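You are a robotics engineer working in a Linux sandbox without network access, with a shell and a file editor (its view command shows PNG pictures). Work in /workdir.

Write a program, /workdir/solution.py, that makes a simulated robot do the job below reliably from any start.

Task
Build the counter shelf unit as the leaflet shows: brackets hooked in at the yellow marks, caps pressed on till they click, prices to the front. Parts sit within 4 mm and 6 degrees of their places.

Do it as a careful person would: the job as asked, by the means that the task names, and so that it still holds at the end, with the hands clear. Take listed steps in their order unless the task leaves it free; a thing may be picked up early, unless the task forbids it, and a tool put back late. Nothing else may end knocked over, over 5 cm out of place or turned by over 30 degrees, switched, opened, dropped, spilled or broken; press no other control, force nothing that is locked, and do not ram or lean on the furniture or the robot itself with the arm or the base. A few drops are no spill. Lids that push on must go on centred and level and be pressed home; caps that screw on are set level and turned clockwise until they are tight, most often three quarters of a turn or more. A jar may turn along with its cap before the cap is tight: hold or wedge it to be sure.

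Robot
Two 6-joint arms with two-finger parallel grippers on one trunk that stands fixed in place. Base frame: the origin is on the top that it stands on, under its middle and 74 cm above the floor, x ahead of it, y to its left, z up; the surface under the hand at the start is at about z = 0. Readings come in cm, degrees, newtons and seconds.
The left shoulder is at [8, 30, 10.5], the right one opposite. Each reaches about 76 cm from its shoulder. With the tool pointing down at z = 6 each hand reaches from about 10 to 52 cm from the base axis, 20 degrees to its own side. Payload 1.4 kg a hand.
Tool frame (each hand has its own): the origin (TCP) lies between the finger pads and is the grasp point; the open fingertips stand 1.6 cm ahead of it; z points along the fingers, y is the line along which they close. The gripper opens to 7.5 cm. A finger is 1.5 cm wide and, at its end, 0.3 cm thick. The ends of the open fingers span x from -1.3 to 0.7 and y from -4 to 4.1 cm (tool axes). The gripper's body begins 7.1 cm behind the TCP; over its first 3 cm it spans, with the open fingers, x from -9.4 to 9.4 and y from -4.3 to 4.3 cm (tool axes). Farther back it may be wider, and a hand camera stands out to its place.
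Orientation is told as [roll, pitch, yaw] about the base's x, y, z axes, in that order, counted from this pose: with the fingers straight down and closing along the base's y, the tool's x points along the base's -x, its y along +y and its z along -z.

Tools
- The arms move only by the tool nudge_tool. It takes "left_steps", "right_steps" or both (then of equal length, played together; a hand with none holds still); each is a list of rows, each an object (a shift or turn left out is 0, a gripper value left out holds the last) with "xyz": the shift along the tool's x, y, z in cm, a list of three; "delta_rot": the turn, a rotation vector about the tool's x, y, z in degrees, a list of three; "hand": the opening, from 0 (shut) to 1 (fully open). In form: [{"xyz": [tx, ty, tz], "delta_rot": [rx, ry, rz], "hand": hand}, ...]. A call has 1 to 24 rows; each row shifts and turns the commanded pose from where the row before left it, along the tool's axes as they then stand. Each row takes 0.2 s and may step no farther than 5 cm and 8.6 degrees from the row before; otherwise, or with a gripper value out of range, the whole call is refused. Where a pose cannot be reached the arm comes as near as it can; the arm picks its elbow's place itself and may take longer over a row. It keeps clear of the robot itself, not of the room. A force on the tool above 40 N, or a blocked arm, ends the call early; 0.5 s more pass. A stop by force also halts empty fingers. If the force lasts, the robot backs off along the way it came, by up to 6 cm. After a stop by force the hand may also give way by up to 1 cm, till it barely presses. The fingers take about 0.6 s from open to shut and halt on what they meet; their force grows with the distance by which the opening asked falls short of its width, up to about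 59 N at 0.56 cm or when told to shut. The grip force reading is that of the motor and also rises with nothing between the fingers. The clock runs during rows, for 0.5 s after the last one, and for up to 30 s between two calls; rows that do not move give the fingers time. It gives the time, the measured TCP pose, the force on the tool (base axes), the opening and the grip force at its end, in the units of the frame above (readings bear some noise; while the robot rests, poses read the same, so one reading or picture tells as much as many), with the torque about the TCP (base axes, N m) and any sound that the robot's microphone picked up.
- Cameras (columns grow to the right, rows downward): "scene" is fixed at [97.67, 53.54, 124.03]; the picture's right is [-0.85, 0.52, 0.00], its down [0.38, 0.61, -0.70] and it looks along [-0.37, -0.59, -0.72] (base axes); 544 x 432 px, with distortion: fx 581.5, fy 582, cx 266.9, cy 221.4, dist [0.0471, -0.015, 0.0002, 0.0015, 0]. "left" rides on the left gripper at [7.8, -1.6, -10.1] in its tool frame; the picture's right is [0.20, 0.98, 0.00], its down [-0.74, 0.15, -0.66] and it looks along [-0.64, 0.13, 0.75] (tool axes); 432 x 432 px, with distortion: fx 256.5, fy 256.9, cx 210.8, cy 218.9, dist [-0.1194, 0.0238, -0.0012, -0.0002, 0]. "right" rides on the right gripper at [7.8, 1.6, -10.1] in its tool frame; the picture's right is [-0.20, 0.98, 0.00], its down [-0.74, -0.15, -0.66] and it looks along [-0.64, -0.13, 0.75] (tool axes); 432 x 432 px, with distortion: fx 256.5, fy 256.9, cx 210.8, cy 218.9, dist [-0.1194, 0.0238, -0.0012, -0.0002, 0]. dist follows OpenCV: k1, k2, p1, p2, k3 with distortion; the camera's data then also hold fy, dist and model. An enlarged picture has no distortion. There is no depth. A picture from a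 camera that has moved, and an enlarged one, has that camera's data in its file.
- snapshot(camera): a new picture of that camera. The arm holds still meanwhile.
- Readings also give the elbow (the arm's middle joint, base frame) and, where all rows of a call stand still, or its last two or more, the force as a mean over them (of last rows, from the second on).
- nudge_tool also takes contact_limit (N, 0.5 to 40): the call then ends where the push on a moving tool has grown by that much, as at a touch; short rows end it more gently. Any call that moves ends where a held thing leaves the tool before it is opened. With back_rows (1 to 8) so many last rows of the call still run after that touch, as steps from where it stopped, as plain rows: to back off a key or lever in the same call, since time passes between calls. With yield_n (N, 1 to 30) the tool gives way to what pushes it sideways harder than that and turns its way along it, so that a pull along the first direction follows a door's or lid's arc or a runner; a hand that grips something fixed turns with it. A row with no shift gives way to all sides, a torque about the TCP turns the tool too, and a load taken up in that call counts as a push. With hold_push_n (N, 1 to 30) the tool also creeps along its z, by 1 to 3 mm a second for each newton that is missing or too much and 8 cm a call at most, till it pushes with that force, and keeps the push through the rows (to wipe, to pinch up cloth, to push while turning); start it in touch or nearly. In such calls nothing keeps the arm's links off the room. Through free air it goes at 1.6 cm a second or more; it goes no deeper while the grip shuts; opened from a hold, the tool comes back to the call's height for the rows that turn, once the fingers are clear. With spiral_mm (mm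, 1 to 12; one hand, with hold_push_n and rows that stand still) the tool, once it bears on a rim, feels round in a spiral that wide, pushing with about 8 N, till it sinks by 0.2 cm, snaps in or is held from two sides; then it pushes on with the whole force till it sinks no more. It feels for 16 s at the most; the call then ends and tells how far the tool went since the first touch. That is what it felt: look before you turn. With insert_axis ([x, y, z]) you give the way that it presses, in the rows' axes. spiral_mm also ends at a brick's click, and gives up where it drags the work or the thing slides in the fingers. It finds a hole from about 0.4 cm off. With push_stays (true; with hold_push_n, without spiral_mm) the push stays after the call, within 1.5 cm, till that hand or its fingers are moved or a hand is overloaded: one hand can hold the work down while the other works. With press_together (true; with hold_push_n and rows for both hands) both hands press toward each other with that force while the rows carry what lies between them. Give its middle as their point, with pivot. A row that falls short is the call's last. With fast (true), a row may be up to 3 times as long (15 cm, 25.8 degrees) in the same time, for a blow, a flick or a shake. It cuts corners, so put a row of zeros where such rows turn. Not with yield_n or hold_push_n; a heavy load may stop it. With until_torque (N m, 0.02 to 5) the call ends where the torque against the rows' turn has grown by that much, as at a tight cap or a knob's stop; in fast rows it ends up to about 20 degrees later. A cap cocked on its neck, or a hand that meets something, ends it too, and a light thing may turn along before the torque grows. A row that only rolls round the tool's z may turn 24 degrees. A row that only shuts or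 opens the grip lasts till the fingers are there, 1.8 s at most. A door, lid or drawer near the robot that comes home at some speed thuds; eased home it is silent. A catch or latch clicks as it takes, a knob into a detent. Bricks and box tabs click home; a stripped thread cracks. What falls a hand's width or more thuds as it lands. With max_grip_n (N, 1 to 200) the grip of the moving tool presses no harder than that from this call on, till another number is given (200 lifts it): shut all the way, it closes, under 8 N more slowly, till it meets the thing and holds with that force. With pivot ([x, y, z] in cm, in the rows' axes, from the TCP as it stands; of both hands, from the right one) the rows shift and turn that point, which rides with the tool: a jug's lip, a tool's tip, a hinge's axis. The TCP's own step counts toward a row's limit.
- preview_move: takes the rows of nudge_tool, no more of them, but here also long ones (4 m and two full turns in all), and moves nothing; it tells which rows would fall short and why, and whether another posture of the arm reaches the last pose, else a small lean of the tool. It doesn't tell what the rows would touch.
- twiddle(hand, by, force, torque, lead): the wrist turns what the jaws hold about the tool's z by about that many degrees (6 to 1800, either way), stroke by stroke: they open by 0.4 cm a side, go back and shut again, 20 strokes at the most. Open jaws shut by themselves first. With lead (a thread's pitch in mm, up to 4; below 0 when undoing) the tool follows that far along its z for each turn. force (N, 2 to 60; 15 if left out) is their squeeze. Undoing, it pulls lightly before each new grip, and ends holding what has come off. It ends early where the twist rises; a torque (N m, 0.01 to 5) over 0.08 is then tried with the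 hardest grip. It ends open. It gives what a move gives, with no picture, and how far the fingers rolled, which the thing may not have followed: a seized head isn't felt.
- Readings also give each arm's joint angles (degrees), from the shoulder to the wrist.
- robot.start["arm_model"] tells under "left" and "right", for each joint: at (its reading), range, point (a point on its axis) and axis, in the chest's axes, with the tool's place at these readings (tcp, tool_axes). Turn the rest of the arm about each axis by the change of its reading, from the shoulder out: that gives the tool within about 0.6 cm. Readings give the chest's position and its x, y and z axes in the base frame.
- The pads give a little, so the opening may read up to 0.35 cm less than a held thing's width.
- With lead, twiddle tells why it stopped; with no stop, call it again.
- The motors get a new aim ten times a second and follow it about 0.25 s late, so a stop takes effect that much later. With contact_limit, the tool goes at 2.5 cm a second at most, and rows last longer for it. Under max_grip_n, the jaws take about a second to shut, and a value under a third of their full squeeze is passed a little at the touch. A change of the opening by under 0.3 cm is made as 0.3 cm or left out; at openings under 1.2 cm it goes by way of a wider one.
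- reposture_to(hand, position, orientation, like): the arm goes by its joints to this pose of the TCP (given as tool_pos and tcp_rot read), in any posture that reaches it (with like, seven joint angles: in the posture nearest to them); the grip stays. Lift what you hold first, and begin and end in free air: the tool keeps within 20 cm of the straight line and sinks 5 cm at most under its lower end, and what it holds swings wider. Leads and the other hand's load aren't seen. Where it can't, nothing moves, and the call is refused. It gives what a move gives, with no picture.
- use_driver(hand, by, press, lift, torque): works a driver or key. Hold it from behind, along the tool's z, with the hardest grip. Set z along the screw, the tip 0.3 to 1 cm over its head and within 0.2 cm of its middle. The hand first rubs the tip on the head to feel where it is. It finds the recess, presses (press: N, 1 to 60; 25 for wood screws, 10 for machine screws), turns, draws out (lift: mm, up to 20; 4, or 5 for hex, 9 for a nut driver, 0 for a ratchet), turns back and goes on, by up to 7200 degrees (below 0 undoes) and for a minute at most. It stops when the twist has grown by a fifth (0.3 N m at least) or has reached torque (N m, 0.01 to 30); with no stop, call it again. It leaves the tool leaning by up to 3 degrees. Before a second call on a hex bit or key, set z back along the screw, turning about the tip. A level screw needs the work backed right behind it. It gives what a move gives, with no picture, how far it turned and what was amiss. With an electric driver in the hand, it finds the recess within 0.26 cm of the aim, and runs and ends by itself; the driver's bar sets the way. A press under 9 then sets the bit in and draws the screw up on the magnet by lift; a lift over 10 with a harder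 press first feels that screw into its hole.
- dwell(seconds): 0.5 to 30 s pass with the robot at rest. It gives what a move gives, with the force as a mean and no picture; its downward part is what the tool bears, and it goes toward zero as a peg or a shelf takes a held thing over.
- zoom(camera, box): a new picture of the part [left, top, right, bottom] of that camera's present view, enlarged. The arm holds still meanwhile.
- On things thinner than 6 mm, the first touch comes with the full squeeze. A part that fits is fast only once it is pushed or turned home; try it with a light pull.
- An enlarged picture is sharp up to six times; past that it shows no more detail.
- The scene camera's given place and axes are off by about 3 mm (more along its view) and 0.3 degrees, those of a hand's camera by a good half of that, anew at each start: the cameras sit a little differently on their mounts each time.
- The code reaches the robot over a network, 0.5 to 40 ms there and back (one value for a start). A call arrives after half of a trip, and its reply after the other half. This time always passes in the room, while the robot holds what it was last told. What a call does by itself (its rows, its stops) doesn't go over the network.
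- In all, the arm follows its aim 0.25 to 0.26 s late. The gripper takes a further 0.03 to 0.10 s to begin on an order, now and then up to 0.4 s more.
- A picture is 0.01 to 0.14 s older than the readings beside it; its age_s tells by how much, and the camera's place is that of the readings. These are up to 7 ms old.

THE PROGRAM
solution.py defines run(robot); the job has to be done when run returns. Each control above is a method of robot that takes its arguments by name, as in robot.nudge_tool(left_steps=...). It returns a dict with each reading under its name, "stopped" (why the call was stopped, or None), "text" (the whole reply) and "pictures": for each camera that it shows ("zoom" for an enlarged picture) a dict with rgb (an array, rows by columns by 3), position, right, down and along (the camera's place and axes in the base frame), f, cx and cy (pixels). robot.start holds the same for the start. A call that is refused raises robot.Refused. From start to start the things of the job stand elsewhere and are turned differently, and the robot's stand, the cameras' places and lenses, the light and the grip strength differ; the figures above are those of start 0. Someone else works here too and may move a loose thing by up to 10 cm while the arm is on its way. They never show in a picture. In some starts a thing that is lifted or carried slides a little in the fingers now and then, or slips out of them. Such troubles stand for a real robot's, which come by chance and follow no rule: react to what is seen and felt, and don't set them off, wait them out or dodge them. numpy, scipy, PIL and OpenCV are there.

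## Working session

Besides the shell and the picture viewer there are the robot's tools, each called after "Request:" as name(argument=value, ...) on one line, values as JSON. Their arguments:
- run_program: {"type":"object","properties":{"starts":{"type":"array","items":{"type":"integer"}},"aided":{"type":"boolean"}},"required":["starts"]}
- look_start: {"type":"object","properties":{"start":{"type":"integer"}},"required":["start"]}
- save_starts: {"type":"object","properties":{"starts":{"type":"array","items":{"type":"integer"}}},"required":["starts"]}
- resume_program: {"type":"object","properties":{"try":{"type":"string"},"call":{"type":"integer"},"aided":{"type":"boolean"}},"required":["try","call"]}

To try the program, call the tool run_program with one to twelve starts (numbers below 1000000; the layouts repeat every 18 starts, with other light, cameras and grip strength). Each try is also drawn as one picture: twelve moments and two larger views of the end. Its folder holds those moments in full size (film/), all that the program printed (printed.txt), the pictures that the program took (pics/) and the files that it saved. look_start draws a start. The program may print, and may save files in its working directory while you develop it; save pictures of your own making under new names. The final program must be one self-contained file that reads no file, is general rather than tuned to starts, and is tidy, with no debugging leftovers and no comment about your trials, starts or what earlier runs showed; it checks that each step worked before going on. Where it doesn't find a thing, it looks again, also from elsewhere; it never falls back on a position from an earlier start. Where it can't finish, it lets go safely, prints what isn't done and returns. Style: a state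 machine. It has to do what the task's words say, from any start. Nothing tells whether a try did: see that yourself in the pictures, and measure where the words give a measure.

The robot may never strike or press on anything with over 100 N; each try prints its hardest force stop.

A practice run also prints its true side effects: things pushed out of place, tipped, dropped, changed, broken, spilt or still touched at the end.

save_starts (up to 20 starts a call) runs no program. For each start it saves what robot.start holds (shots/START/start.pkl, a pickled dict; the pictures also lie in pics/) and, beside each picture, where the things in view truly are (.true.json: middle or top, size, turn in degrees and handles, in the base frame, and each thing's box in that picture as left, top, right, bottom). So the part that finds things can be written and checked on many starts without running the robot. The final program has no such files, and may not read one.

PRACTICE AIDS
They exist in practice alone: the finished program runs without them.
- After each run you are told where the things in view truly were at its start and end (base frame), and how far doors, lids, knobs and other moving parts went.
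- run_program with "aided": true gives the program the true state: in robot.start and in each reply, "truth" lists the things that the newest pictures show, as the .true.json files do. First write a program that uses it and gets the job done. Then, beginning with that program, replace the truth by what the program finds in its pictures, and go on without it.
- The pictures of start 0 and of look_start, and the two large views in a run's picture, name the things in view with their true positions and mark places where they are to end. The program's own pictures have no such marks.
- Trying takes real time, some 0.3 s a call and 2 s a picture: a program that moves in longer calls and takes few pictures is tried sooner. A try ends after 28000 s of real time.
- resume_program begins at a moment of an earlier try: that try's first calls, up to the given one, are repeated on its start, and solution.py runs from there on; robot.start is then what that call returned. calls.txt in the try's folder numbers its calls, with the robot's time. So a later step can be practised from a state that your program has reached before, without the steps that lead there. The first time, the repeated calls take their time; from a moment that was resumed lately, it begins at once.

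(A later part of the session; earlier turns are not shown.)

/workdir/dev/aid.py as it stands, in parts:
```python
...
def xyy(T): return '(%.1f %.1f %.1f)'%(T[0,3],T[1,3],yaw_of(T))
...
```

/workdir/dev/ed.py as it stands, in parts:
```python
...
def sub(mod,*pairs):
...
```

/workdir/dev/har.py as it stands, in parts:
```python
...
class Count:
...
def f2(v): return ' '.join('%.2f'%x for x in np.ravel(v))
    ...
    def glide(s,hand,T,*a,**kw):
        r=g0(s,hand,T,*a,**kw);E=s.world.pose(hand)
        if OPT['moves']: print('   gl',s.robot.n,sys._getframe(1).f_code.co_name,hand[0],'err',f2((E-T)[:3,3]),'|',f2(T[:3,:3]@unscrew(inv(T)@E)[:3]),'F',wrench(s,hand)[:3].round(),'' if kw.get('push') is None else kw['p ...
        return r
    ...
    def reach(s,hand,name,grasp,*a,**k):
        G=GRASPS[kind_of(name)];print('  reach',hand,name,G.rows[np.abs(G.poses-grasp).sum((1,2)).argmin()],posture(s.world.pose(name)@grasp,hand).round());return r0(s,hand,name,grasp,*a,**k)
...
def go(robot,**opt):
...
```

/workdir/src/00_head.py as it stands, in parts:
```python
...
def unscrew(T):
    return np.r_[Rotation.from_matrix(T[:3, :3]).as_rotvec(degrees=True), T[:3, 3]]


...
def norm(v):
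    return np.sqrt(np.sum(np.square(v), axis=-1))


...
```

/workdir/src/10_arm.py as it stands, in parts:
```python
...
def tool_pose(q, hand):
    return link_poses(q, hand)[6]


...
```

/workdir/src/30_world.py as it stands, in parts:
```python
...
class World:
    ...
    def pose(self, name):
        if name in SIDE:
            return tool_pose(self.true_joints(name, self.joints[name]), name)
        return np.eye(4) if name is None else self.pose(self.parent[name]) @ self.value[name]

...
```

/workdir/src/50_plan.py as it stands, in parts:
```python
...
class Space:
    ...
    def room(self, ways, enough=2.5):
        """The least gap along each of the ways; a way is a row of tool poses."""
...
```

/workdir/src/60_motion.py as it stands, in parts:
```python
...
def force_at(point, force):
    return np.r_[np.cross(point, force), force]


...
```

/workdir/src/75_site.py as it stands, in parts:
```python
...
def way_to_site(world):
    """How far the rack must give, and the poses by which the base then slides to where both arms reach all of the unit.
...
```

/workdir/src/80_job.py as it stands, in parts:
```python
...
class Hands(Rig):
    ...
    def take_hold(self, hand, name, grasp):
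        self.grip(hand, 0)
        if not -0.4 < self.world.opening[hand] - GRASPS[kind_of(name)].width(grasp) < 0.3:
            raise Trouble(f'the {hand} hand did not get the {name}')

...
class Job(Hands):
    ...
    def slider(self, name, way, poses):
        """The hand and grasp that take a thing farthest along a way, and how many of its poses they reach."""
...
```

```bash
cd /workdir && cat src/80_job*; cat dev/har.py dev/ed.py
```

```text
# ---------------------------------------------------------------- the job

REST = {'right': np.array([-15, -20, 80, 60, 0, 0.0]), 'left': np.array([40, -20, 80, 60, 0, 0.0])}
SURROUNDINGS = ('leaflet', 'pole', 'mount', 'cloth', 'wall')
SHOVES = Grasps('rack', (-13.5, 1.5, 1.7), pinches([(-13.5, 1.5, 1.7)], (0,), range(20, 61, 10))).poses
MATES = {'upright': box((-1.3, 1.3), (-1.4, 1.4), (0,)), 'panel': box((0,), (-10, 10), (0,)), 'cap': box((0,), (0,), (0,)),
         'bracket': box((-1,), (0,), (-0.5, -3.5)), 'shelf': box((-4, 4), (-11, 11), (0,)), 'rail': box((0,), (-11, 11), (-2.6,))}
PRESS = {'upright': 8, 'panel': 5, 'cap': 30, 'bracket': 6, 'shelf': 2, 'rail': 28}


def corners_of(world, names):
    return np.concatenate([carry(world.pose(name), shape_of(name).bounds) for name in names])


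def around(points, margin):
    return (np.reshape(points, (-1, 1, 3)) + box(*[(-margin, margin)] * 3)).reshape(-1, 3)


class Hands(Rig):
    """What the hands can do with a thing."""

    def kit(self):
        return [name for name in self.world.things() if kind_of(name) not in SURROUNDINGS]

    def align(self, view, names):
        """Fit a view to things whose places are known. For a hand's camera, that tells where the arm truly is."""
        hand = view.camera.split()[0]
        if hand not in SIDE:
            return recognise(self.world, [view], names)

        def doubt(size):
            self.world.loosen(hand + ' error', size * JOINT_ERROR_SPREAD)
            self.world.loosen(hand + ' play', 2 * size * PLAY)
        return recognise(self.world, [view], names, doubt, (0, 0.3, 1), 0.78)

    def look(self, name, cameras, points=None, size=1.0):
        """Measure a thing anew, after those around it. It may have slid, on its seat or between the pads."""
        world = self.world
        points = around(corners_of(world, [name]), 1.5) if points is None else points
        views = [self.zoom(camera, points) for camera in cameras]
        others = [other for other in self.kit() if other != name]
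        for other in others:
            world.loosen(other, spread(0.03, 0.05, 0.015, 0.01))
        for view in views[::-1]:
            self.align(view, others)

        def doubt(factor):
            if world.parent[name] in SIDE:
                world.loosen(name, factor * size * np.array([0.5, 2, 0.5, 0.2, 0.02, 0.2]), world.pose(world.parent[name]) @ PAD)
            else:
                world.loosen(name, factor * size * spread(0.3, 0.5, 0.15, 0.03))
        if not recognise(world, views, [name], doubt, (1, 4), 0.6):
            raise Trouble(f'the {name} is not where it was thought to be')

    def rest(self, hand):
        if np.abs(self.true_joints(hand) - REST[hand]).max() > 6:
            self.travel(hand, REST[hand])

    def reach(self, hand, name, grasp):
        """Bring the open fingers round a thing, looking at it on the way."""
        world, opening = self.world, GRASPS[kind_of(name)].opening(grasp)
        self.grip(hand, opening)
        approach = inv(world.pose(name)) @ Space(world, hand).way_out(world.pose(name) @ grasp)
        self.travel(hand, posture(world.pose(name) @ approach, hand))
        for share in (0.45, None):
            self.look(name, [hand] + ['scene'] * bool(share), size=0.7)
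            if share:
                self.settle(hand, world.pose(name) @ between(grasp, approach, share), within=0.12)
        aims = [world.pose(name) @ grasp @ at(y=side) for side in (0, -0.25, 0.25)]
        room = Space(world, hand, ignore=[name]).clearance(posture(np.array(aims), hand), 0.7)
        self.glide(hand, aims[room.argmax()])

    def take_hold(self, hand, name, grasp):
        self.grip(hand, 0)
        if not -0.4 < self.world.opening[hand] - GRASPS[kind_of(name)].width(grasp) < 0.3:
            raise Trouble(f'the {hand} hand did not get the {name}')

    def let_go(self, hand):
        """Stop pushing, open and draw back."""
        if self.push[hand].any():
            self.glide(hand, self.world.pose(hand))
        self.grip(hand, min(1.3 * self.world.opening[hand] + 1.3, 7.5))
        self.glide(hand, Space(self.world, hand).way_out(self.world.pose(hand)))

    def slide(self, hand, name, way, drag):
        """Slide a thing over the table through these poses, pushing as hard as its friction turns out to need."""
        world, shape = self.world, shape_of(name)
        hold, feet = inv(world.pose(name)) @ world.pose(hand), shape.bounds[::2]
        for k, goal in enumerate(way):
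            for _ in range(8):
                moves = carry(goal, feet) - carry(world.pose(name), feet)
                if norm(moves).max() < (1.0 if k < len(way) - 1 else 0.5):
                    break
                push = np.mean([force_at(foot, drag * unit(move)) for foot, move in zip(carry(goal, feet), moves)], 0)
                self.glide(hand, goal @ hold, push=push)
                T = flat(world.pose(hand) @ inv(hold))
                world.value[name] = at(*((world.pose(hand) - T @ hold) @ PAD)[:2, 3]) @ T
                lag = ((carry(goal, feet) - carry(world.pose(name), feet)) * unit(moves)).sum(1).mean()
                drag = np.clip(drag + 1.5 * lag, 1, 25)
            else:
                raise Trouble(f'the {name} does not slide')
        world.loosen(name, spread(0, 2, 0.5, 0))


class Job(Hands):
    """The state machine: each state does one step and gives the next state."""

    def __init__(self, robot):
        super().__init__(robot)
        self.todo = list(STEPS)

    def survey(self):
        world = self.world
        for hand in SIDE:
            self.anchor(hand, world.joints[hand] + (0, -6, 0, 0, 0, 0))
            self.drive(hand, [REST[hand] * (0, 1, 1, 1, 1, 1), REST[hand]])
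        self.find_kit()
        for names in (self.kit(), ['rack'], ['base'], ['tray'], ['board']):
            self.align(self.zoom('scene', corners_of(world, names)), self.kit())
        self.rack_home = world.pose('rack')
        return self.calibrate

    def calibrate(self):
        """Learn each arm's errors by looking at the kit from different postures."""
        world = self.world
        for hand in SIDE:
            seen = [self.true_joints(hand)]
            for k in range(4):
                options = postures_to_see(world, hand, corners_of(world, ['rack'] + ['base'] * (hand == 'right')).mean(0), 42)
                seen.append(options[cdist(options, seen).min(1).argsort()[len(options) // 2]])
                self.travel(hand, seen[-1])
                self.align(self.snapshot(hand), self.kit())
            self.rest(hand)
        return self.clear_way

    def clear_way(self):
        world = self.world
        shift, _ = way_to_site(world)
        if shift > 0:
            way = [world.pose('rack') @ at(x) for x in np.linspace(0, shift + 1.5, shift // 2 + 2)]
            hand, shove, _ = self.slider('rack', way, SHOVES)
            self.reach(hand, 'rack', shove)
            self.grip(hand, 0)
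            self.slide(hand, 'rack', way[1:], 4)
            self.let_go(hand)
            self.rest(hand)
            self.look('rack', ['scene'])
            return self.clear_way
        return self.move_base

    def slider(self, name, way, poses):
        """The hand and grasp that take a thing farthest along a way, and how many of its poses they reach."""
        options = []
        for hand in SIDE:
            room = np.minimum.accumulate([GRASPS[name].room(self.world, hand, name, [T], poses)[0] for T in way])
            merit = (room > 0.6).sum(0) + 0.2 * room.clip(0).mean(0) - 0.5 * poses[:, 2, 2]
            options.append((merit.max(), hand, poses[merit.argmax()], (room > 0.6).sum(0).max()))
        _, hand, grasp, count = max(options)
        if count < 2:
            raise Trouble(f'no hand can slide the {name}')
        self.rest(OTHER[hand])
        return hand, grasp, count

    def move_base(self):
        world = self.world
        way = [world.pose('base')] + way_to_site(world)[1]
        if norm(carry(way[0], SHAPES['base'].bounds) - carry(way[-1], SHAPES['base'].bounds)).max() < 1.2:
            return self.pick
        hand, grasp, count = self.slider('base', way, GRASPS['base'].poses)
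        self.reach(hand, 'base', grasp)
        self.take_hold(hand, 'base', grasp)
        self.slide(hand, 'base', way[1:count], 9)
        self.let_go(hand)
        self.look('base', [hand, 'scene'])
        return self.move_base

    def pick(self):
        """Take up whichever of the like parts is easiest to bring to the next place."""
        world, name = self.world, self.todo[0]
        self.outlook, options = Outlook(world, name), []
        for other, hand in itertools.product(self.todo, SIDE):
            if kind_of(other) == kind_of(name):
                costs = cramp(room_to_pick(world, hand, other)[0]) + self.outlook.costs[hand]
                options.append((costs.min(), other, hand, costs.argmin()))
        cost, other, hand, k = min(options)
        if np.isinf(cost):
            raise Trouble(f'no hand can take the {name}')
        world.swap(name, other)
        grasp = self.outlook.grasps.poses[k]
        self.rest(OTHER[hand])
        grasp = room_to_pick(world, hand, name, grasp[None])[1][0] @ grasp
        self.reach(hand, name, grasp)
        self.take_hold(hand, name, grasp)
        world.put(name, inv(grasp), np.zeros(6), hand)
        self.glide(hand, at(z=LIFT[kind_of(name)]) @ world.pose(hand))
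        return self.bring

    def bring(self):
        """See how the part sits in the hand, and whether that hand can fit it."""
        world, name = self.world, self.todo[0]
        hand = world.parent[name]
        self.look(name, [hand, 'scene'])
        hold = inv(world.value[name])[None]
        grasps, costs = self.outlook.passes(hand, hold, 200)
        if cramp(room_to_fit(world, hand, name, hold)[0]) < costs.min():
            return self.offer
        for k in np.argsort(costs[0])[:12]:
            meeting = meeting_pose(world, name, grasps[k]) if np.isfinite(costs[0, k]) else None
            if meeting is not None:
                self.meeting = meeting, grasps[k]
                return self.hand_over
        raise Trouble(f'the {name} cannot be passed on')

    def hand_over(self):
        world, name, (meeting, grasp) = self.world, self.todo[0], self.meeting
        giver, taker = world.parent[name], OTHER[world.parent[name]]
        self.rest(taker)
        self.travel(giver, posture(meeting @ inv(world.value[name]), giver))
        self.reach(taker, name, grasp)
        self.take_hold(taker, name, grasp)
        world.put(name, inv(grasp), np.zeros(6), taker)
        self.let_go(giver)
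        return self.bring

    def offer(self):
        """Hold the part just before its place, and correct by sight."""
        world, name = self.world, self.todo[0]
        hand, mates = world.parent[name], MATES[kind_of(name)]
        self.rest(OTHER[hand])
        twist = room_to_fit(world, hand, name, inv(world.value[name])[None])[1][0]
        world.put(name, world.value[name] @ inv(twist), np.zeros(6), hand)
        self.travel(hand, posture(Space(world, hand).way_out(self.tool_way(name)[0], 2.5), hand))
        for k in range(6):
            self.look(name, [hand, 'scene'], around(carry(way_of(world, name)[0], mates), 3 if k else 7), 0.3 if k else 1)
            if k and norm(carry(world.pose(name), mates) - carry(way_of(world, name)[0], mates)).max() < 0.1 + 0.03 * k:
                break
            self.settle(hand, self.tool_way(name)[0], carry(world.value[name], mates))
        return self.seat

    def tool_way(self, name):
        return way_of(self.world, name) @ inv(self.world.value[name])

    def seat(self):
        world, name = self.world, self.todo[0]
        hand, mates = world.parent[name], MATES[kind_of(name)]
        way = self.tool_way(name)
        for start, T in zip(way, way[1:]):
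            for share in np.linspace(0, 1, int(norm((T - start)[:3, 3]) / 2.5) + 2)[1:]:
                self.glide(hand, between(start, T, share), 0.08, shake=1.0)
                if norm((world.pose(hand) - between(start, T, share))[:3, 3]) > 1.0 and kind_of(name) not in ('cap', 'rail'):
                    raise Trouble(f'the {name} does not go in')
        for share in (0.3, 0.6, 1):
            self.glide(hand, way[-1], 0.02, shake=1.0, push=force_at((way[-1] @ PAD)[:3, 3], -UP * share * PRESS[kind_of(name)]))
        self.glide(hand, way[-1])
        return self.release

    def release(self):
        world, name = self.world, self.todo[0]
        hand, bearers = world.parent[name], STEPS[name][0]
        parent = bearers[0] if len(bearers) == 1 else 'base'
        world.put(name, inv(world.pose(parent)) @ way_of(world, name)[-1], spread(1, 1, 0.15, 0.2), parent)
        self.let_go(hand)
        self.look(name, [hand, 'scene'])
        self.todo.pop(0)
        return self.pick if self.todo else None
# development harness: logging, checkpoints, resume
import lib
from aid import *
import traceback
OPT=dict(truth=True,stop=lambda job,state:False,fits=True,moves=True,recover=False)
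class Count:
    def __init__(s,robot,n): s.__dict__.update(robot=robot,n=n,truth={})
    def __getattr__(s,k):
        f=getattr(s.robot,k)
        if k in('start','Refused'): return f
        def g(**kw):
            s.n+=1;r=f(**kw)
            extra=[l[:200] for l in r['text'].split('\n') if l and not l.startswith(('time_s','left_','right_','chest','truth','picture'))] if k not in('zoom','snapshot') else []
            if r['stopped'] or extra: print('  !',s.n,r['stopped'],extra)
            return r
        return g
J=[None]
def f2(v): return ' '.join('%.2f'%x for x in np.ravel(v))
def patch():
    fit0,rec0=lib.fit,lib.recognise;S=[]
    def fit(*a,**k): S.append(fit0(*a,**k));return S[-1]
    def recognise(w,views,names,*a,**kw):
        S.clear();who=names[0] if len(names)==1 else views[0].camera;before=w.pose(who);ok=rec0(w,views,names,*a,**kw);n=J[0].robot.n
        if OPT.get('quiet'): return ok
        if len(names)==1 or len(S)>1 or S[0]<.85 or OPT.get('all'): print('  see',n,who,f2(S),'moved '+f2(unscrew(inv(before)@w.pose(who))) if ok else 'FAILED')
        if OPT['fits'] and (len(names)==1 or n<45): tile([overlay(w,v,kit(w),1.3) for v in views],3,'v%03d.jpg'%n)
        return ok
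    lib.fit,lib.recognise=fit,recognise
    g0=Rig.glide
    def glide(s,hand,T,*a,**kw):
        r=g0(s,hand,T,*a,**kw);E=s.world.pose(hand)
        if OPT['moves']: print('   gl',s.robot.n,sys._getframe(1).f_code.co_name,hand[0],'err',f2((E-T)[:3,3]),'|',f2(T[:3,:3]@unscrew(inv(T)@E)[:3]),'F',wrench(s,hand)[:3].round(),'' if kw.get('push') is None else kw['push'][3:].round(1))
        return r
    Rig.glide=glide
    p0=Rig.grip
    def grip(s,hand,o):
        p0(s,hand,o)
        if o==0: print('  grip',s.robot.n,hand,s.world.opening[hand],s.reply[hand+'_grasp_force'])
    Rig.grip=grip
    r0=Hands.reach
    def reach(s,hand,name,grasp,*a,**k):
        G=GRASPS[kind_of(name)];print('  reach',hand,name,G.rows[np.abs(G.poses-grasp).sum((1,2)).argmin()],posture(s.world.pose(name)@grasp,hand).round());return r0(s,hand,name,grasp,*a,**k)
    Hands.reach=reach
def key(reply): return 'st_%.1f_%s.pkl'%(reply['time_s'],'_'.join('%.0f'%v for v in reply['right_tool_pos']))
def go(robot,**opt):
    OPT.update(opt);patch()
    if robot.start['time_s']>0:
        f=glob.glob('/workdir/runs/%s/**/c%d_*.pkl'%OPT['resume'],recursive=True);f=sorted(f,key=lambda x:int(x.split('_')[-2]))[OPT.get('nth',-1)]
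        job=Job.__new__(Job);d,name,n=pickle.load(open(f,'rb'));job.__dict__.update(d);job.robot=Count(robot,n);state=getattr(job,OPT.get('state',name))
        print('resumed',f,robot.start['time_s'],job.reply['time_s']);job.take(robot.start)
    else:
        job=Job(Count(robot,0));state=job.survey
        if OPT['truth']: Job.find_kit=lambda s:from_truth(s.world,which(robot))
    J[0]=job;k=0
    if 'first' in OPT: OPT['first'](job)
    while state:
        k+=1;print('==',job.robot.n,state.__name__,job.todo[:1],'t%.0f'%job.reply['time_s'],flush=True)
        d={a:b for a,b in job.__dict__.items() if a!='robot'};d['reply']={a:b for a,b in job.reply.items() if a!='pictures'}
        for v in job.lens.values(): v.rgb=v.image=None
        pickle.dump((d,state.__name__,job.robot.n),open('c%d_%d_%s.pkl'%(job.robot.n,k,state.__name__.replace('_','')),'wb'))
        if OPT['stop'](job,state.__name__): break
        try: state=job.attempt(state) if OPT['recover'] else state()
        except Exception: print('FAILED',[(f.name,f.lineno) for f in traceback.extract_tb(sys.exc_info()[2])][1:],repr(sys.exc_info()[1]));break
    if 'last' in OPT: OPT['last'](job)
import sys
import glob
def sub(mod,*pairs):
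    f=glob.glob(f'/workdir/src/{mod}*')[0] if mod[0].isdigit() else '/workdir/'+mod
    s=open(f).read()
    for a,b in zip(pairs[::2],pairs[1::2]):
        if isinstance(a,tuple):
            i=s.index(a[0]);j=s.index(a[1],i+1) if a[1] else len(s);s=s[:i]+b+s[j:]
        else:
            assert s.count(a)==1,(s.count(a),a);s=s.replace(a,b)
    open(f,'w').write(s)
```

```bash
cd /workdir && cat dev/aid.py dev/lib.py dev/mock.py v; cat solution.py; tail -30 runs/021_start12/log.txt | cut -c1-400; ls runs/021_start12 | head -80
```

```text
# development only: a world from the true places
from lib import *
KIND={'shelf unit base':'base','slotted upright':'upright','back panel':'panel','shelf bracket':'bracket','small shelf':'shelf','price rail':'rail','post cap':'cap'}
def truth_things(start):
    out=[]
    for c in ('scene','left','right'):
        for t in json.load(open(f'/workdir/shots/{start%18}/pics/000_{c}.true.json'))['things']:
            if t['name'] in KIND and not any(u['centre']==t['centre'] for u in out): out.append(t)
    return out
LEAF=[(-1.7,1.9,-1.6),(0,.7,-.5),(-3.3,-1.9,-.7),(1.4,-.5,-.1),(1,-.8,-1.1),(1.1,-1.8,-.2),(-1,2,-3.5),(-1.1,.3,1.2),(3.2,-.6,-1),(1.1,-1.6,1.4),(-2.5,2,-1.9),(-1.3,.6,.3),(-2.6,2.5,4),(-3.1,1.9,-6.7),(-1,-1.1,-2.6),(-1.6,2.9,2.5),(-3,.4,-.5),(-4.3,-1.9,-5.4)]
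def from_truth(w,start):
    T={}
    for t in truth_things(start): T.setdefault(KIND[t['name']],[]).append(at(*t['centre'][:2])@turn(2,t['yaw']-90))
    for k in T: T[k].sort(key=lambda M:-M[1,3])
    w.put('base',T['base'][0],spread(0,.3,.05,0))
    w.put('rack',T['panel'][-1]@turn(2,-90)@at(0,9),spread(0,.3,.1,0))
    w.put('tray',T['bracket'][-1]@at(-5,11.35),spread(0,.3,.1,0))
    for n,(par,H) in HOMES.items(): w.put(n,H,spread(1,.3,.05,.02),par)
    w.put('board',T['shelf'][1]@turn(2,-90)@at(0,6.2) if abs(yaw_of(T['shelf'][1])-90)<4 else T['shelf'][0]@turn(2,-90)@at(0,-6.2),spread(0,1,.4,0))
    for k,M in enumerate(T['shelf']): w.put(f'shelf {k+1}',inv(w.pose('board'))@M@at(z=1.45),spread(0.2,1,.4,0.1),'board')
    for k,M in enumerate((T.get('cap',[])*2)[:2]): w.put(f'cap {k+1}',inv(w.pose('tray'))@M@at(z=.5),spread(0,0,.1,0),'tray')
    K=w.pose('rack')@at(-8.7,-26.6);K=at(*K[:2,3])
    for n,M in dict(leaflet=K@at(-9.5,-36)@at(*LEAF[start%18][:2])@turn(2,LEAF[start%18][2]),pole=at(),cloth=K@at(10,62),wall=K@at(-52),**{'mount '+h:flat(mount(h)) for h in SIDE}).items(): w.put(n,M,np.zeros(6))
def kit(w): return [n for n in w.things() if kind_of(n) not in ('leaflet','pole','cloth','wall','mount')]
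def lookq(rig,h,space,tgt,dist,rng,n=3000,margin=7,clear=4):
    d=unit(rng.normal(size=(n,3)));d[:,2]=np.abs(d[:,2]);eye=tgt+d*dist
    x=unit(np.cross(d,rng.normal(size=(n,3))));T=np.tile(np.eye(4),(n,1,1));T[:,:3,0]=x;T[:,:3,2]=-d;T[:,:3,1]=np.cross(-d,x);T[:,:3,3]=eye
    q=posture(T@turn(0,-20)@inv(HAND_CAMERA[h]),h);q=q[joint_margin(q)>margin][:200]
    if len(q): q=q[space.clearance(q,clear)>=clear]
    return q
def which(robot):
    p=robot.start['pictures']['scene']['position']
    return min(range(18),key=lambda s:norm(p-pickle.load(open(f'/workdir/shots/{s}/start.pkl','rb'))['pictures']['scene']['position']))
def world(st):
    s=pickle.load(open(f'/workdir/shots/{st}/start.pkl','rb'));w=Rig(type('R',(),{'start':s})).world;from_truth(w,st);return w
def poly(name,T):
    s=shape_of(name);return carry(T,[(s.low[0],s.low[1],0),(s.high[0],s.low[1],0),(s.high[0],s.high[1],0),(s.low[0],s.high[1],0)])[:,:2]
def draw(w,name='',s=3,way=()):
    im=np.full((75*s,120*s,3),255,np.uint8)
    px=lambda P:np.c_[(25-P[:,1])*s,(65-P[:,0])*s].astype(np.int32)
    for T in way: cv2.polylines(im,[px(poly('base',T))],True,(200,200,255),1,cv2.LINE_AA)
    for n in w.things():
        if n not in('wall','cloth'): cv2.polylines(im,[px(poly(n,w.pose(n)))],True,(0,0,200) if n=='base' else (0,0,0),1,cv2.LINE_AA)
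    cv2.fillPoly(im,[px(carry(w.pose('base'),[(-7.5,-12.4,0),(-4.9,-12.4,0),(-4.9,12.4,0),(-7.5,12.4,0)]))],(0,0,200));cv2.putText(im,name,(5,15),0,.45,(200,0,0))
    return im
def xyy(T): return '(%.1f %.1f %.1f)'%(T[0,3],T[1,3],yaw_of(T))
def wrench(rig,h): return np.r_[rig.reply[h+'_contact_force'],rig.reply[h+'_ft_torque']]
def why(w,h,T,opening,ignore=()):
    s=Space(w,h,opening,ignore,alone=True);q=posture(T,h);c,r=place_balls(s.balls,link_poses(q,h))
    lab=[(k,tuple(b[:3].round(1).tolist())) for k,B in s.balls.items() for b in B]
    o=sorted((round(float((d:=shape_of(n).distance(carry(inv(w.pose(n)),c))-r).min()),2),n,lab[d.argmin()]) for n in w.things() if n not in ignore and w.parent[n]!=h)
    return q.round(),round(float(joint_margin(q))),o[:2]
def built(st,upto,site=None):
    S={}
    for c in 'abcd': S.update(pickle.load(open(f'/workdir/tmp/site{c}.pkl','rb')))
    w=world(st);site=S[st][0] if site is None else site;sh=shifts_needed(w,site[None])[0];w.value['base']=site
    for (n,d),s in zip(ASIDE.items(),sh): w.value[n]=w.value[n]@at(*np.multiply(d,min(s,4)))
    for name in STEPS:
        if name==upto: break
        w.value[name],w.parent[name]=way_of(w,name)[-1],None
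    return w
import os
os.environ.setdefault('OMP_NUM_THREADS','1');os.environ.setdefault('OPENBLAS_NUM_THREADS','1')
import glob,json,pickle,time
for _f in sorted(glob.glob('/workdir/src/*.py')):
    exec(compile(open(_f).read(),_f,'exec'))
    if _f.endswith('20_shape.py') and not os.path.exists('/workdir/src/25_parts.py'): exec(compile(open('/workdir/dev/cad.py').read(),'/workdir/dev/cad.py','exec'))
from PIL import Image
np.set_printoptions(precision=2,suppress=True,linewidth=170)
def campose(p): return axes_pose(p['position'],p['right'],p['down'],p['along'])
def load(run,n):
    f=glob.glob(f'/workdir/runs/{run}*/pics/{n:03d}_*.png')[0] if isinstance(n,int) else glob.glob(f'/workdir/runs/{run}*/pics/{n}.png')[0]
    p=json.load(open(f[:-3]+'json'));p['rgb']=np.array(Image.open(f).convert('RGB'));return p
def overlay(w,v,names=None,s=1.5,gamma=0.7,balls=False,spacing=4):
    im=cv2.resize((255*(v.rgb/255.)**gamma).astype(np.uint8),None,fx=s,fy=s,interpolation=cv2.INTER_CUBIC)
    o=Outline(w,v,names or w.things(),spacing)
    if len(o.points):
        pl,we=v.steps_across(o.pixels,o.normals,4);ok=(we*np.exp(-.5*(pl/o.blur[:,None])**2)).max(1)>0.15
        for p,k in zip(o.pixels,ok): cv2.circle(im,tuple(((p+.5)*s*16-8).astype(int).tolist()),12,(0,255,0) if k else (255,0,0),-1,cv2.LINE_AA,4)
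    if balls:
        for h in w.joints:
            c,r=place_balls(arm_balls(h,w.opening[h]),link_poses(w.true_joints(h,w.joints[h]),h));c=carry(inv(w.pose(v.camera)),c)
            for x,rr in zip(c,r):
                if x[2]>rr+2:
                    a=unit(np.cross(x,(0,1,0.)));b=unit(np.cross(x,a));t=np.linspace(0,6.283,24)[:,None]
                    cv2.polylines(im,[(v.pixels(x+rr*(a*np.cos(t)+b*np.sin(t)))*s).astype(np.int32)],True,(255,255,0),1,cv2.LINE_AA)
    return im
def tile(ims,cols,out='a'):
    R=[]
    for k in range(0,len(ims),cols):
        r=ims[k:k+cols];h=max(i.shape[0] for i in r);R.append(np.hstack([np.pad(i,((0,h-i.shape[0]),(0,4),(0,0))) for i in r]))
    w=max(i.shape[1] for i in R);Image.fromarray(np.vstack([np.pad(i,((0,4),(0,w-i.shape[1]),(0,0))) for i in R])).save(out if '.' in out else '/workdir/tmp/'+out+'.png')
def short(res): return ' '.join('%s:%d/%.2f'%(k.replace(' ',''),*v) for k,v in res.items() if v[0])
# development only: the plan run through without physics or pictures
import sys,lib,traceback
from aid import *
lib.fit=lambda w,v,names,**k:1.
class Mock(Job):
    rows=0
    def anchor(s,h,q): s.world.joints[h]=s.order[h]=q
    def play(s,h,P): s.rows+=len(P)+2.5;s.world.joints[h]=s.order[h]=np.clip(P[-1]-s.sag[h]-COMPLIANCE*np.degrees(s.push[h]@joint_twists(link_poses(s.aim,h))),LOW,HIGH)
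    def drive(s,h,path,*a,**k): s.aim=path[-1];return Job.drive(s,h,path,*a,**k)
    def grip(s,h,o): s.world.opening[h]=o
    def take_hold(s,h,name,g): s.world.opening[h]=GRASPS[kind_of(name)].width(g)
    def zoom(s,*a,**k): s.pics+=1
    snapshot=zoom
    def find_kit(s): from_truth(s.world,s.st)
if __name__=='__main__':
  for st in map(int,sys.argv[1:]):
    job=Mock(type('R',(),{'start':pickle.load(open(f'/workdir/shots/{st}/start.pkl','rb')),'Refused':KeyError}));job.st=st;job.pics=0;state=job.survey;t=time.process_time();log=''
    while state:
        log+={'pick':' '+''.join(x[0] for x in ''.join(job.todo[:1]).split()),'hand_over':'+','move_base':'M','clear_way':'C'}.get(state.__name__,'')
        try: state=state()
        except Trouble as e: log+=f' {state.__name__}: {e}';pickle.dump(job.world,open('/workdir/tmp/mock%d.pkl'%st,'wb'));break
    print(st,log,'| %.0f s, %d pics, cpu %.0f'%(job.rows*.2,job.pics,time.process_time()-t),flush=True)
#!/usr/bin/env python
import sys,glob
sys.path.insert(0,'/workdir/dev')
from PIL import Image
import numpy as np
d=glob.glob('/workdir/runs/%s*'%sys.argv[1])[0];ims=[]
for a in sys.argv[2:]:
    f=sorted(glob.glob(f'{d}/v{int(a):03d}*.jpg'))[0] if a.isdigit() else sorted(glob.glob(f'{d}/{a}*'))[0]
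    ims.append(Image.open(f).convert('RGB'))
x=y=h=0;pos=[]
for i in ims:
    if x and x+i.width>1750: x=0;y+=h;h=0
    pos.append((x,y));x+=i.width;h=max(h,i.height)
W=Image.new('RGB',(max(p[0]+i.width for p,i in zip(pos,ims)),y+h))
for p,i in zip(pos,ims): W.paste(i,p)
s=min(1,(1.1e6/W.width/W.height)**.5);W.resize((int(W.width*s),int(W.height*s)),Image.LANCZOS).save('/workdir/tmp/a.png')
import sys;sys.path.insert(0,'/workdir/dev')
from har import *
def run(robot):
    sys.stdout=open('log.txt','w',1)
    go(robot)
  see 54 base 0.99 moved 0.08 -0.12 0.10 0.04 0.04 0.00
  ! 55 None ["right joints allow a turn about the tool's z of: [170.0, -60.0]"]
   gl 55 settle r err -0.10 -0.12 0.11 | -0.33 0.39 0.23 F [ 1.  1. -1.] 
  ! 56 None ["right joints allow a turn about the tool's z of: [170.0, -60.0]"]
   gl 56 settle r err -0.08 -0.07 -0.06 | -0.10 0.11 -0.09 F [ 1.  1. -1.] 
  ! 57 None ["right joints allow a turn about the tool's z of: [170.0, -60.0]"]
   gl 57 settle r err -0.09 -0.04 -0.06 | -0.11 0.21 0.28 F [0. 1. 0.] 
  see 58 base 0.98 moved -0.15 0.03 -0.13 -0.03 0.02 0.00
  ! 59 None ["right joints allow a turn about the tool's z of: [10.0, -40.0]"]
   gl 59 reach r err -0.21 0.18 0.02 | 0.50 0.08 0.27 F [-0.  0. -0.] 
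  ! 60 None ["right joints allow a turn about the tool's z of: [10.0, -60.0]"]
  grip 60 right 4.51 54.2
  ! 61 None ["right joints allow a turn about the tool's z of: [160.0, -90.0]"]
   gl 61 slide r err -0.16 -1.58 -0.09 | -3.76 1.20 2.36 F [  5. -12.  -1.] [-4.7  7.7 -0.1]
  ! 62 None ["right joints allow a turn about the tool's z of: [160.0, -90.0]"]
   gl 62 slide r err -0.17 -1.39 -0.11 | -3.24 1.06 2.23 F [  4. -14.  -1.] [-2.1  9.9  0. ]
  ! 63 None ["right joints allow a turn about the tool's z of: [160.0, -100.0]"]
   gl 63 slide r err -0.25 -1.09 -0.10 | -2.43 1.13 2.05 F [  5. -14.   0.] [-2.5 11.5  0. ]
  ! 64 None ["right joints allow a turn about the tool's z of: [160.0, -100.0]"]
   gl 64 slide r err -0.23 -0.85 -0.12 | -2.01 1.07 1.69 F [  3. -13.   1.] [-1.9 12.4  0. ]
  ! 65 None ["right joints allow a turn about the tool's z of: [160.0, -100.0]"]
   gl 65 slide r err -0.24 -0.71 -0.12 | -1.50 1.11 1.50 F [  4. -15.   0.] [-1.6 13.2  0. ]
  ! 66 None ["right joints allow a turn about the tool's z of: [150.0, -100.0]"]
   gl 66 slide r err -0.45 -0.50 -0.08 | -0.63 1.64 1.63 F [  6. -16.  -1.] [-3.2 16.2  0. ]
  ! 67 None ["right joints allow a turn about the tool's z of: [150.0, -90.0]"]
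   gl 67 slide r err -0.36 -0.71 -0.03 | -1.03 1.50 1.08 F [  1. -17.   0.] [ 0.8 17.1  0. ]
  ! 68 None ["right joints allow a turn about the tool's z of: [150.0, -90.0]"]
   gl 68 slide r err -0.37 -0.40 0.02 | -0.12 1.50 1.43 F [  2. -18.   0.] [ 1.  18.2  0. ]
  ! 69 stopped in row 5 (right hand): the arm was blocked; the commanded pose is now the measured one ["right joints allow a turn about the tool's z of: [150.0, -100.0]", 'stops so far: 1', 'stopped in row 5 (right hand): the arm was blocked; the commanded pose is now the measured one']
FAILED [('move_base', 174), ('slide', 97), ('glide', 31), ('glide', 120), ('drive', 111), ('play', 86), ('send', 75)] Trouble('the right arm stopped: stopped in row 5 (right hand): the arm was blocked; the commanded pose is now the measured one')
c0_1_survey.pkl
c27_3_clearway.pkl
c50_4_clearway.pkl
c50_5_movebase.pkl
c9_2_calibrate.pkl
calls.txt
film
film.png
log.txt
pics
printed.txt
solution.py
v005.jpg
v006.jpg
v007.jpg
v008.jpg
v009.jpg
v011.jpg
v013.jpg
v015.jpg
v017.jpg
v020.jpg
v022.jpg
v024.jpg
v026.jpg
v031.jpg
v035.jpg
v050.jpg
v054.jpg
v058.jpg
```

View /workdir/runs/021_start12/film.png

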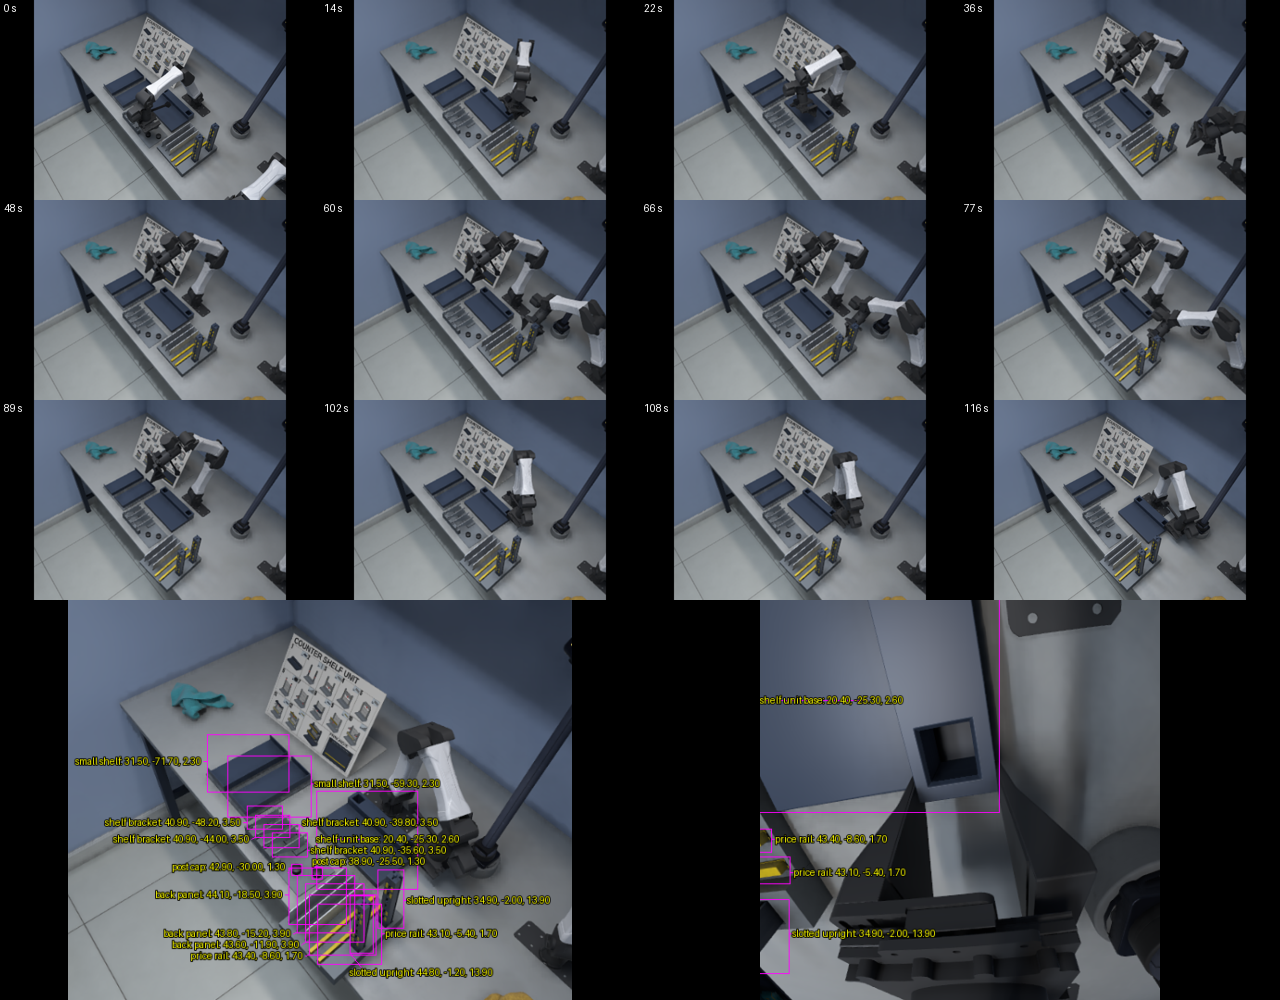

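```bash
cd /workdir && ls runs/021_start12/film; tail -5 runs/021_start12/calls.txt | cut -c1-600; cat runs/021_start12/printed.txt | cut -c1-300 | head -40
```

```text
00_0s.png
01_14s.png
02_22s.png
03_36s.png
04_48s.png
05_60s.png
06_66s.png
07_77s.png
08_89s.png
09_102s.png
10_108s.png
11_116s.png
65 109.3 s nudge_tool
66 111.0 s nudge_tool
67 112.6 s nudge_tool
68 114.1 s nudge_tool
69 116.2 s nudge_tool
```

```bash
cd /workdir && python - <<'E'
import sys;sys.path.insert(0,'dev')
from ed import sub
sub('dev/har.py',"if l and not l.startswith(","if l and 'joints allow' not in l and 'stop' not in l[:8] and not l.startswith(")
E
cat > solution.py <<'E'
import sys;sys.path.insert(0,'/workdir/dev')
from har import *
def test(job):
    w=job.world
    way=[w.pose('base')]+way_to_site(w)[1]
    print([xyy(T) for T in way])
    G=GRASPS['base'];hand='right'
    k=[i for i,r in enumerate(G.rows) if r[1]==8 and r[5]==0]
    print(G.rows[k],G.room(w,hand,'base',[way[0]],G.poses[k])[0])
    grasp=G.poses[k][G.room(w,hand,'base',[way[0]],G.poses[k])[0].argmax()]
    job.reach(hand,'base',grasp);job.take_hold(hand,'base',grasp)
    T=w.pose(hand);p=(T@PAD)[:3,3]
    def rep(tag):
        O=tool_pose(job.order[hand],hand);M=tool_pose(w.joints[hand],hand);print(tag,'lag',f2((O-M)[:3,3]),f2(norm(unscrew(inv(M)@O)[:3])),'moved',f2((w.pose(hand)-T)[:3,3]))
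    for f in (3,6,9,12,0):
        job.glide(hand,T,push=force_at(p,UP*f),pace=0.02,shake=1.);rep(f)
    for up in (7,):
      for f in (3,5,7,9,11):
        job.glide(hand,T,push=force_at(p,UP*up+(0,f,0)),pace=0.02,shake=1.);rep((up,f))
    print(job.reply['text'])
def run(robot):
    sys.stdout=open('log.txt','w',1)
    go(robot,resume=('021_start12',50),first=test,stop=lambda j,s:True)
E
```

```text
(no output)
```

Request:
resume_program(try="021_start12", call=50, aided=true)

```text
start 12: the program crashed; ended at 96 s after 5 calls; force stops 0; side effects: none; picture: runs/022_start12/film.png
truly, at the start (base frame, cm): shelf unit base middle [22.8, -36.5, 2.6], turned 90.0 degrees; slotted upright middle [33.5, -1.8, 13.9], turned 90.0 degrees; slotted upright middle [23.5, -1.8, 13.9], turned 90.0 degrees; back panel middle [31.5, -18.9, 3.9], turned 180.0 degrees; back panel middle [31.5, -15.6, 3.9], turned 180.0 degrees; back panel middle [31.5, -12.3, 3.9], turned 180.0 degrees; shelf bracket middle [40.9, -48.2, 3.5], turned 90.0 degrees; shelf bracket middle [40.9, -44.0, 3.5], turned 90.0 degrees; small shelf middle [31.5, -71.7, 2.3], turned 180.0 degrees; price rail middle [31.5, -9.0, 1.7], turned -180.0 degrees; shelf bracket middle [40.9, -39.8, 3.5], turned 90.0 degrees; shelf bracket middle [40.9, -35.6, 3.5], turned 90.0 degrees; small shelf middle [31.5, -59.3, 2.3], turned -180.0 degrees; price rail middle [31.5, -5.8, 1.7], turned -180.0 degrees; post cap middle [42.9, -30.0, 1.3], turned 90.0 degrees; post cap middle [38.9, -25.5, 1.3], turned 90.0 degrees
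truly, at the end (base frame, cm): shelf unit base middle [22.8, -36.5, 2.6], turned 90.0 degrees; slotted upright middle [44.8, -1.2, 13.9], turned 94.0 degrees; slotted upright middle [34.9, -2.0, 13.9], turned 94.0 degrees; back panel middle [44.1, -18.5, 3.9], turned -176.0 degrees; back panel middle [43.8, -15.2, 3.9], turned -176.0 degrees; back panel middle [43.6, -11.9, 3.9], turned -176.0 degrees; shelf bracket middle [40.9, -48.2, 3.5], turned 90.0 degrees; shelf bracket middle [40.9, -44.0, 3.5], turned 90.0 degrees; small shelf middle [31.5, -71.7, 2.3], turned 180.0 degrees; price rail middle [43.4, -8.6, 1.7], turned -176.0 degrees; shelf bracket middle [40.9, -39.8, 3.5], turned 90.0 degrees; shelf bracket middle [40.9, -35.6, 3.5], turned 90.0 degrees; small shelf middle [31.5, -59.3, 2.3], turned -180.0 degrees; price rail middle [43.1, -5.4, 1.7], turned -176.0 degrees; post cap middle [42.9, -30.0, 1.3], turned 90.0 degrees; post cap middle [38.9, -25.5, 1.3], turned 90.0 degrees
Traceback (most recent call last):
  File "solution.py", line 23, in run
    go(robot,resume=('021_start12',50),first=test,stop=lambda j,s:True)
    ~~^^^^^^^^^^^^^^^^^^^^^^^^^^^^^^^^^^^^^^^^^^^^^^^^^^^^^^^^^^^^^^^^^
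  File "/workdir/dev/har.py", line 55, in go
    if 'first' in OPT: OPT['first'](job)
                       ~~~~~~~~~~~~^^^^^
  File "solution.py", line 11, in test
    job.reach(hand,'base',grasp);job.take_hold(hand,'base',grasp)
    ~~~~~~~~~^^^^^^^^^^^^^^^^^^^
  File "/workdir/dev/har.py", line 42, in reach
    G=GRASPS[kind_of(name)];print('  reach',hand,name,G.rows[np.abs(G.poses-grasp).sum((1,2)).argmin()],posture(s.world.pose(name)@grasp,hand).round());return r0(s,hand,name,grasp,*a,**k)
                                                                                                                                                               ~~^^^^^^^^^^^^^^^^^^^^^^^^^^
  File "/workdir/src/80_job.py", line 70, in reach
    self.settle(hand, world.pose(name) @ between(grasp, approach, share), within=0.12)
    ~~~~~~~~~~~^^^^^^^^^^^^^^^^^^^^^^^^^^^^^^^^^^^^^^^^^^^^^^^^^^^^^^^^^^^^^^^^^^^^^^^
  File "/workdir/src/60_motion.py", line 127, in settle
    self.sag[hand] = self.sag[hand] + gain * self.glide(hand, T).clip(-1, 1)
                                             ~~~~~~~~~~^^^^^^^^^
  File "/workdir/dev/har.py", line 31, in glide
    r=g0(s,hand,T,*a,**kw);E=s.world.pose(hand)
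  File "/workdir/src/60_motion.py", line 120, in glide
    return self.drive(hand, path, pace, **options)
           ~~~~~~~~~~^^^^^^^^^^^^^^^^^^^^^^^^^^^^^
  File "/workdir/src/60_motion.py", line 111, in drive
    self.play(hand, orders + [orders[-1], rest])
    ~~~~~~~~~^^^^^^^^^^^^^^^^^^^^^^^^^^^^^^^^^^^
  File "/workdir/src/60_motion.py", line 86, in play
    self.send(hand, [{'delta_rot': step[:3], 'xyz': step[3:]} for step in steps])
    ~~~~~~~~~^^^^^^^^^^^^^^^^^^^^^^^^^^^^^^^^^^^^^^^^^^^^^^^^^^^^^^^^^^^^^^^^^^^^
  File "/workdir/src/60_motion.py", line 75, in send
    raise Trouble(f'the {hand} arm stopped: {self.reply["stopped"] or "out of reach"}')
lib.Trouble: the right arm stopped: out of reach
```

```bash
cd /workdir && cat $(ls -d runs/* | tail -1)/log.txt | cut -c1-250
```

```text
resumed /workdir/runs/021_start12/c50_5_movebase.pkl 87.3 87.2
['(22.9 -36.7 0.8)', '(22.5 -35.9 0.8)', '(21.0 -33.6 0.8)', '(20.5 -31.4 0.0)', '(20.5 -29.1 0.0)', '(20.5 -26.9 0.8)', '(20.5 -24.7 0.8)', '(20.5 -22.4 0.8)', '(20.0 -20.2 0.8)', '(20.0 -17.9 0.8)', '(20.0 -15.7 0.8)', '(20.0 -13.4 0.8)', '(20.0 -1
[[ -6.24   8.     3.7    0.    90.     0.  ]
 [ -6.24   8.     3.7    0.   270.     0.  ]] [-2.11 -2.25]
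  reach right base [-6.24  8.    3.7   0.   90.    0.  ] [ 29. -35. 147.  68.   0. -62.]
  see 54 base 0.98 moved 0.20 0.09 0.15 0.04 0.02 -0.01
  ! 55 None ["right hand out of reach, approached as far as the arm can: row 2 (row 2: the arm would meet the robot's body; short by 0.6 cm and 0.0 degrees)"]
```

```bash
cd /workdir && python - <<'E'
import sys;sys.path.insert(0,'dev')
from ed import sub
sub('solution.py',("    print([xyy","    job.reach"),"    hand,grasp,count=job.slider('base',way,GRASPS['base'].poses)\n")
E
```

```text
(no output)
```

Request:
resume_program(try="021_start12", call=50, aided=true)

```text
start 12: the program ran to its end; ended at 116 s after 20 calls; force stops 0; side effects: su base is still touched; picture: runs/023_start12/film.png
truly, at the start (base frame, cm): shelf unit base middle [22.8, -36.5, 2.6], turned 90.0 degrees; slotted upright middle [33.5, -1.8, 13.9], turned 90.0 degrees; slotted upright middle [23.5, -1.8, 13.9], turned 90.0 degrees; back panel middle [31.5, -18.9, 3.9], turned 180.0 degrees; back panel middle [31.5, -15.6, 3.9], turned 180.0 degrees; back panel middle [31.5, -12.3, 3.9], turned 180.0 degrees; shelf bracket middle [40.9, -48.2, 3.5], turned 90.0 degrees; shelf bracket middle [40.9, -44.0, 3.5], turned 90.0 degrees; small shelf middle [31.5, -71.7, 2.3], turned 180.0 degrees; price rail middle [31.5, -9.0, 1.7], turned -180.0 degrees; shelf bracket middle [40.9, -39.8, 3.5], turned 90.0 degrees; shelf bracket middle [40.9, -35.6, 3.5], turned 90.0 degrees; small shelf middle [31.5, -59.3, 2.3], turned -180.0 degrees; price rail middle [31.5, -5.8, 1.7], turned -180.0 degrees; post cap middle [42.9, -30.0, 1.3], turned 90.0 degrees; post cap middle [38.9, -25.5, 1.3], turned 90.0 degrees
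truly, at the end (base frame, cm): shelf unit base middle [22.8, -36.5, 2.6], turned 90.0 degrees; slotted upright middle [44.8, -1.2, 13.9], turned 94.0 degrees; slotted upright middle [34.9, -2.0, 13.9], turned 94.0 degrees; back panel middle [44.1, -18.5, 3.9], turned -176.0 degrees; back panel middle [43.8, -15.2, 3.9], turned -176.0 degrees; back panel middle [43.6, -11.9, 3.9], turned -176.0 degrees; shelf bracket middle [40.9, -48.2, 3.5], turned 90.0 degrees; shelf bracket middle [40.9, -44.0, 3.5], turned 90.0 degrees; small shelf middle [31.5, -71.7, 2.3], turned 180.0 degrees; price rail middle [43.4, -8.6, 1.7], turned -176.0 degrees; shelf bracket middle [40.9, -39.8, 3.5], turned 90.0 degrees; shelf bracket middle [40.9, -35.6, 3.5], turned 90.0 degrees; small shelf middle [31.5, -59.3, 2.3], turned -180.0 degrees; price rail middle [43.1, -5.4, 1.7], turned -176.0 degrees; post cap middle [42.9, -30.0, 1.3], turned 90.0 degrees; post cap middle [38.9, -25.5, 1.3], turned 90.0 degrees
```

```bash
cd /workdir && cat $(ls -d runs/* | tail -1)/log.txt | cut -c1-200 | grep -v '^truth'
```

```text
resumed /workdir/runs/021_start12/c50_5_movebase.pkl 87.3 87.2
  reach right base [ -6.24  12.     3.7    0.    90.   -15.  ] [ 54. -14. 140.  66.   9. -36.]
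  see 54 base 0.99 moved 0.13 0.11 0.00 0.03 0.03 -0.01
   gl 55 settle r err -0.11 -0.17 0.01 | -0.41 0.23 0.19 F [-0.  0. -0.] 
   gl 56 settle r err -0.09 -0.14 -0.02 | -0.20 0.24 -0.01 F [-1. -0. -0.] 
   gl 57 settle r err -0.09 0.02 -0.03 | 0.02 -0.03 0.07 F [1. 0. 0.] 
  see 58 base 0.98 moved -0.16 -0.23 -0.10 -0.04 0.06 -0.00
   gl 59 reach r err -0.23 0.10 0.07 | 0.32 0.17 -0.06 F [-2. -0. -0.] 
  grip 60 right 4.51 53.9
   gl 61 test r err 0.02 -0.01 0.03 | 0.00 -0.10 0.12 F [ 2.  0. -2.] [0. 0. 3.]
3 lag -0.00 -0.29 0.29 0.83 moved 0.02 -0.01 0.03
   gl 62 test r err 0.04 -0.02 0.04 | 0.01 -0.19 0.15 F [ 3.  1. -4.] [0. 0. 6.]
6 lag -0.00 -0.62 0.64 1.85 moved 0.04 -0.02 0.04
   gl 63 test r err 0.05 -0.04 0.05 | -0.10 -0.20 0.25 F [ 2. -1. -8.] [0. 0. 9.]
9 lag 0.01 -0.93 1.00 2.78 moved 0.05 -0.04 0.05
   gl 64 test r err 0.07 -0.04 0.06 | -0.10 -0.19 0.25 F [ 3.  0. -8.] [ 0.  0. 12.]
12 lag 0.01 -1.27 1.37 3.81 moved 0.07 -0.04 0.06
   gl 65 test r err 0.01 0.04 0.01 | 0.10 0.01 0.11 F [ 1. -1.  1.] [0. 0. 0.]
0 lag -0.01 -0.00 -0.05 0.20 moved 0.01 0.04 0.01
   gl 66 test r err 0.00 0.07 0.03 | 0.11 -0.08 0.23 F [ 6. -3. -6.] [0. 3. 7.]
(7, 3) lag 0.51 0.51 0.44 1.92 moved 0.00 0.07 0.03
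   gl 67 test r err -0.01 0.14 -0.00 | 0.41 0.03 0.11 F [ 1. -5. -7.] [0. 5. 7.]
(7, 5) lag 0.84 1.33 0.29 3.93 moved -0.01 0.14 -0.00
   gl 68 test r err 0.02 0.25 -0.03 | 0.61 -0.05 0.14 F [ 0. -4. -6.] [0. 7. 7.]
(7, 7) lag 1.13 2.15 0.17 6.02 moved 0.02 0.25 -0.03
   gl 69 test r err -0.02 0.31 -0.08 | 0.91 0.16 0.00 F [ 3. -8. -2.] [0. 9. 7.]
(7, 9) lag 1.49 3.01 0.11 8.21 moved -0.02 0.31 -0.08
   gl 70 test r err -0.05 0.36 -0.09 | 1.01 0.17 0.01 F [  0. -11.  -3.] [ 0. 11.  7.]
(7, 11) lag 1.84 3.90 0.06 10.48 moved -0.05 0.36 -0.09
time_s: 115.6
left_tool_pos: [29.5, 49.57, 39.15]
left_tcp_rot: [2.2, -64.7, 38.4]
left_contact_force: [0.1, 0.0, 0.3]
left_ft_torque: [0.04, 0.0, -0.02]
left_opening: 1.3
left_grasp_force: 0.0
left_joint angles: [-38.7, -19.7, 0.0, 77.9, 57.1, 92.0, -0.1]
left_elbow: [0.61, 25.69, 35.39]
right_tool_pos: [16.1, -23.56, 5.09]
right_tcp_rot: [2.6, 13.4, 91.4]
right_contact_force: [0.0, -10.9, -2.6]
right_ft_torque: [0.06, 0.24, -0.14]
right_opening: 4.5
right_grasp_force: 54.2
right_joint angles: [53.8, -13.2, 0.0, 137.2, 68.3, 96.0, -36.6]
right_elbow: [3.61, -33.19, 36.22]
right joints allow a turn about the tool's z of: [170.0, -80.0]
chest position: [-0.01, 0.01, 10.5]
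chest axes: [[1.0, 0.0, -0.0001], [0.0, 1.0, 0.0001], [0.0001, -0.0001, 1.0]]
== 70 move_base ['upright 1'] t116
```

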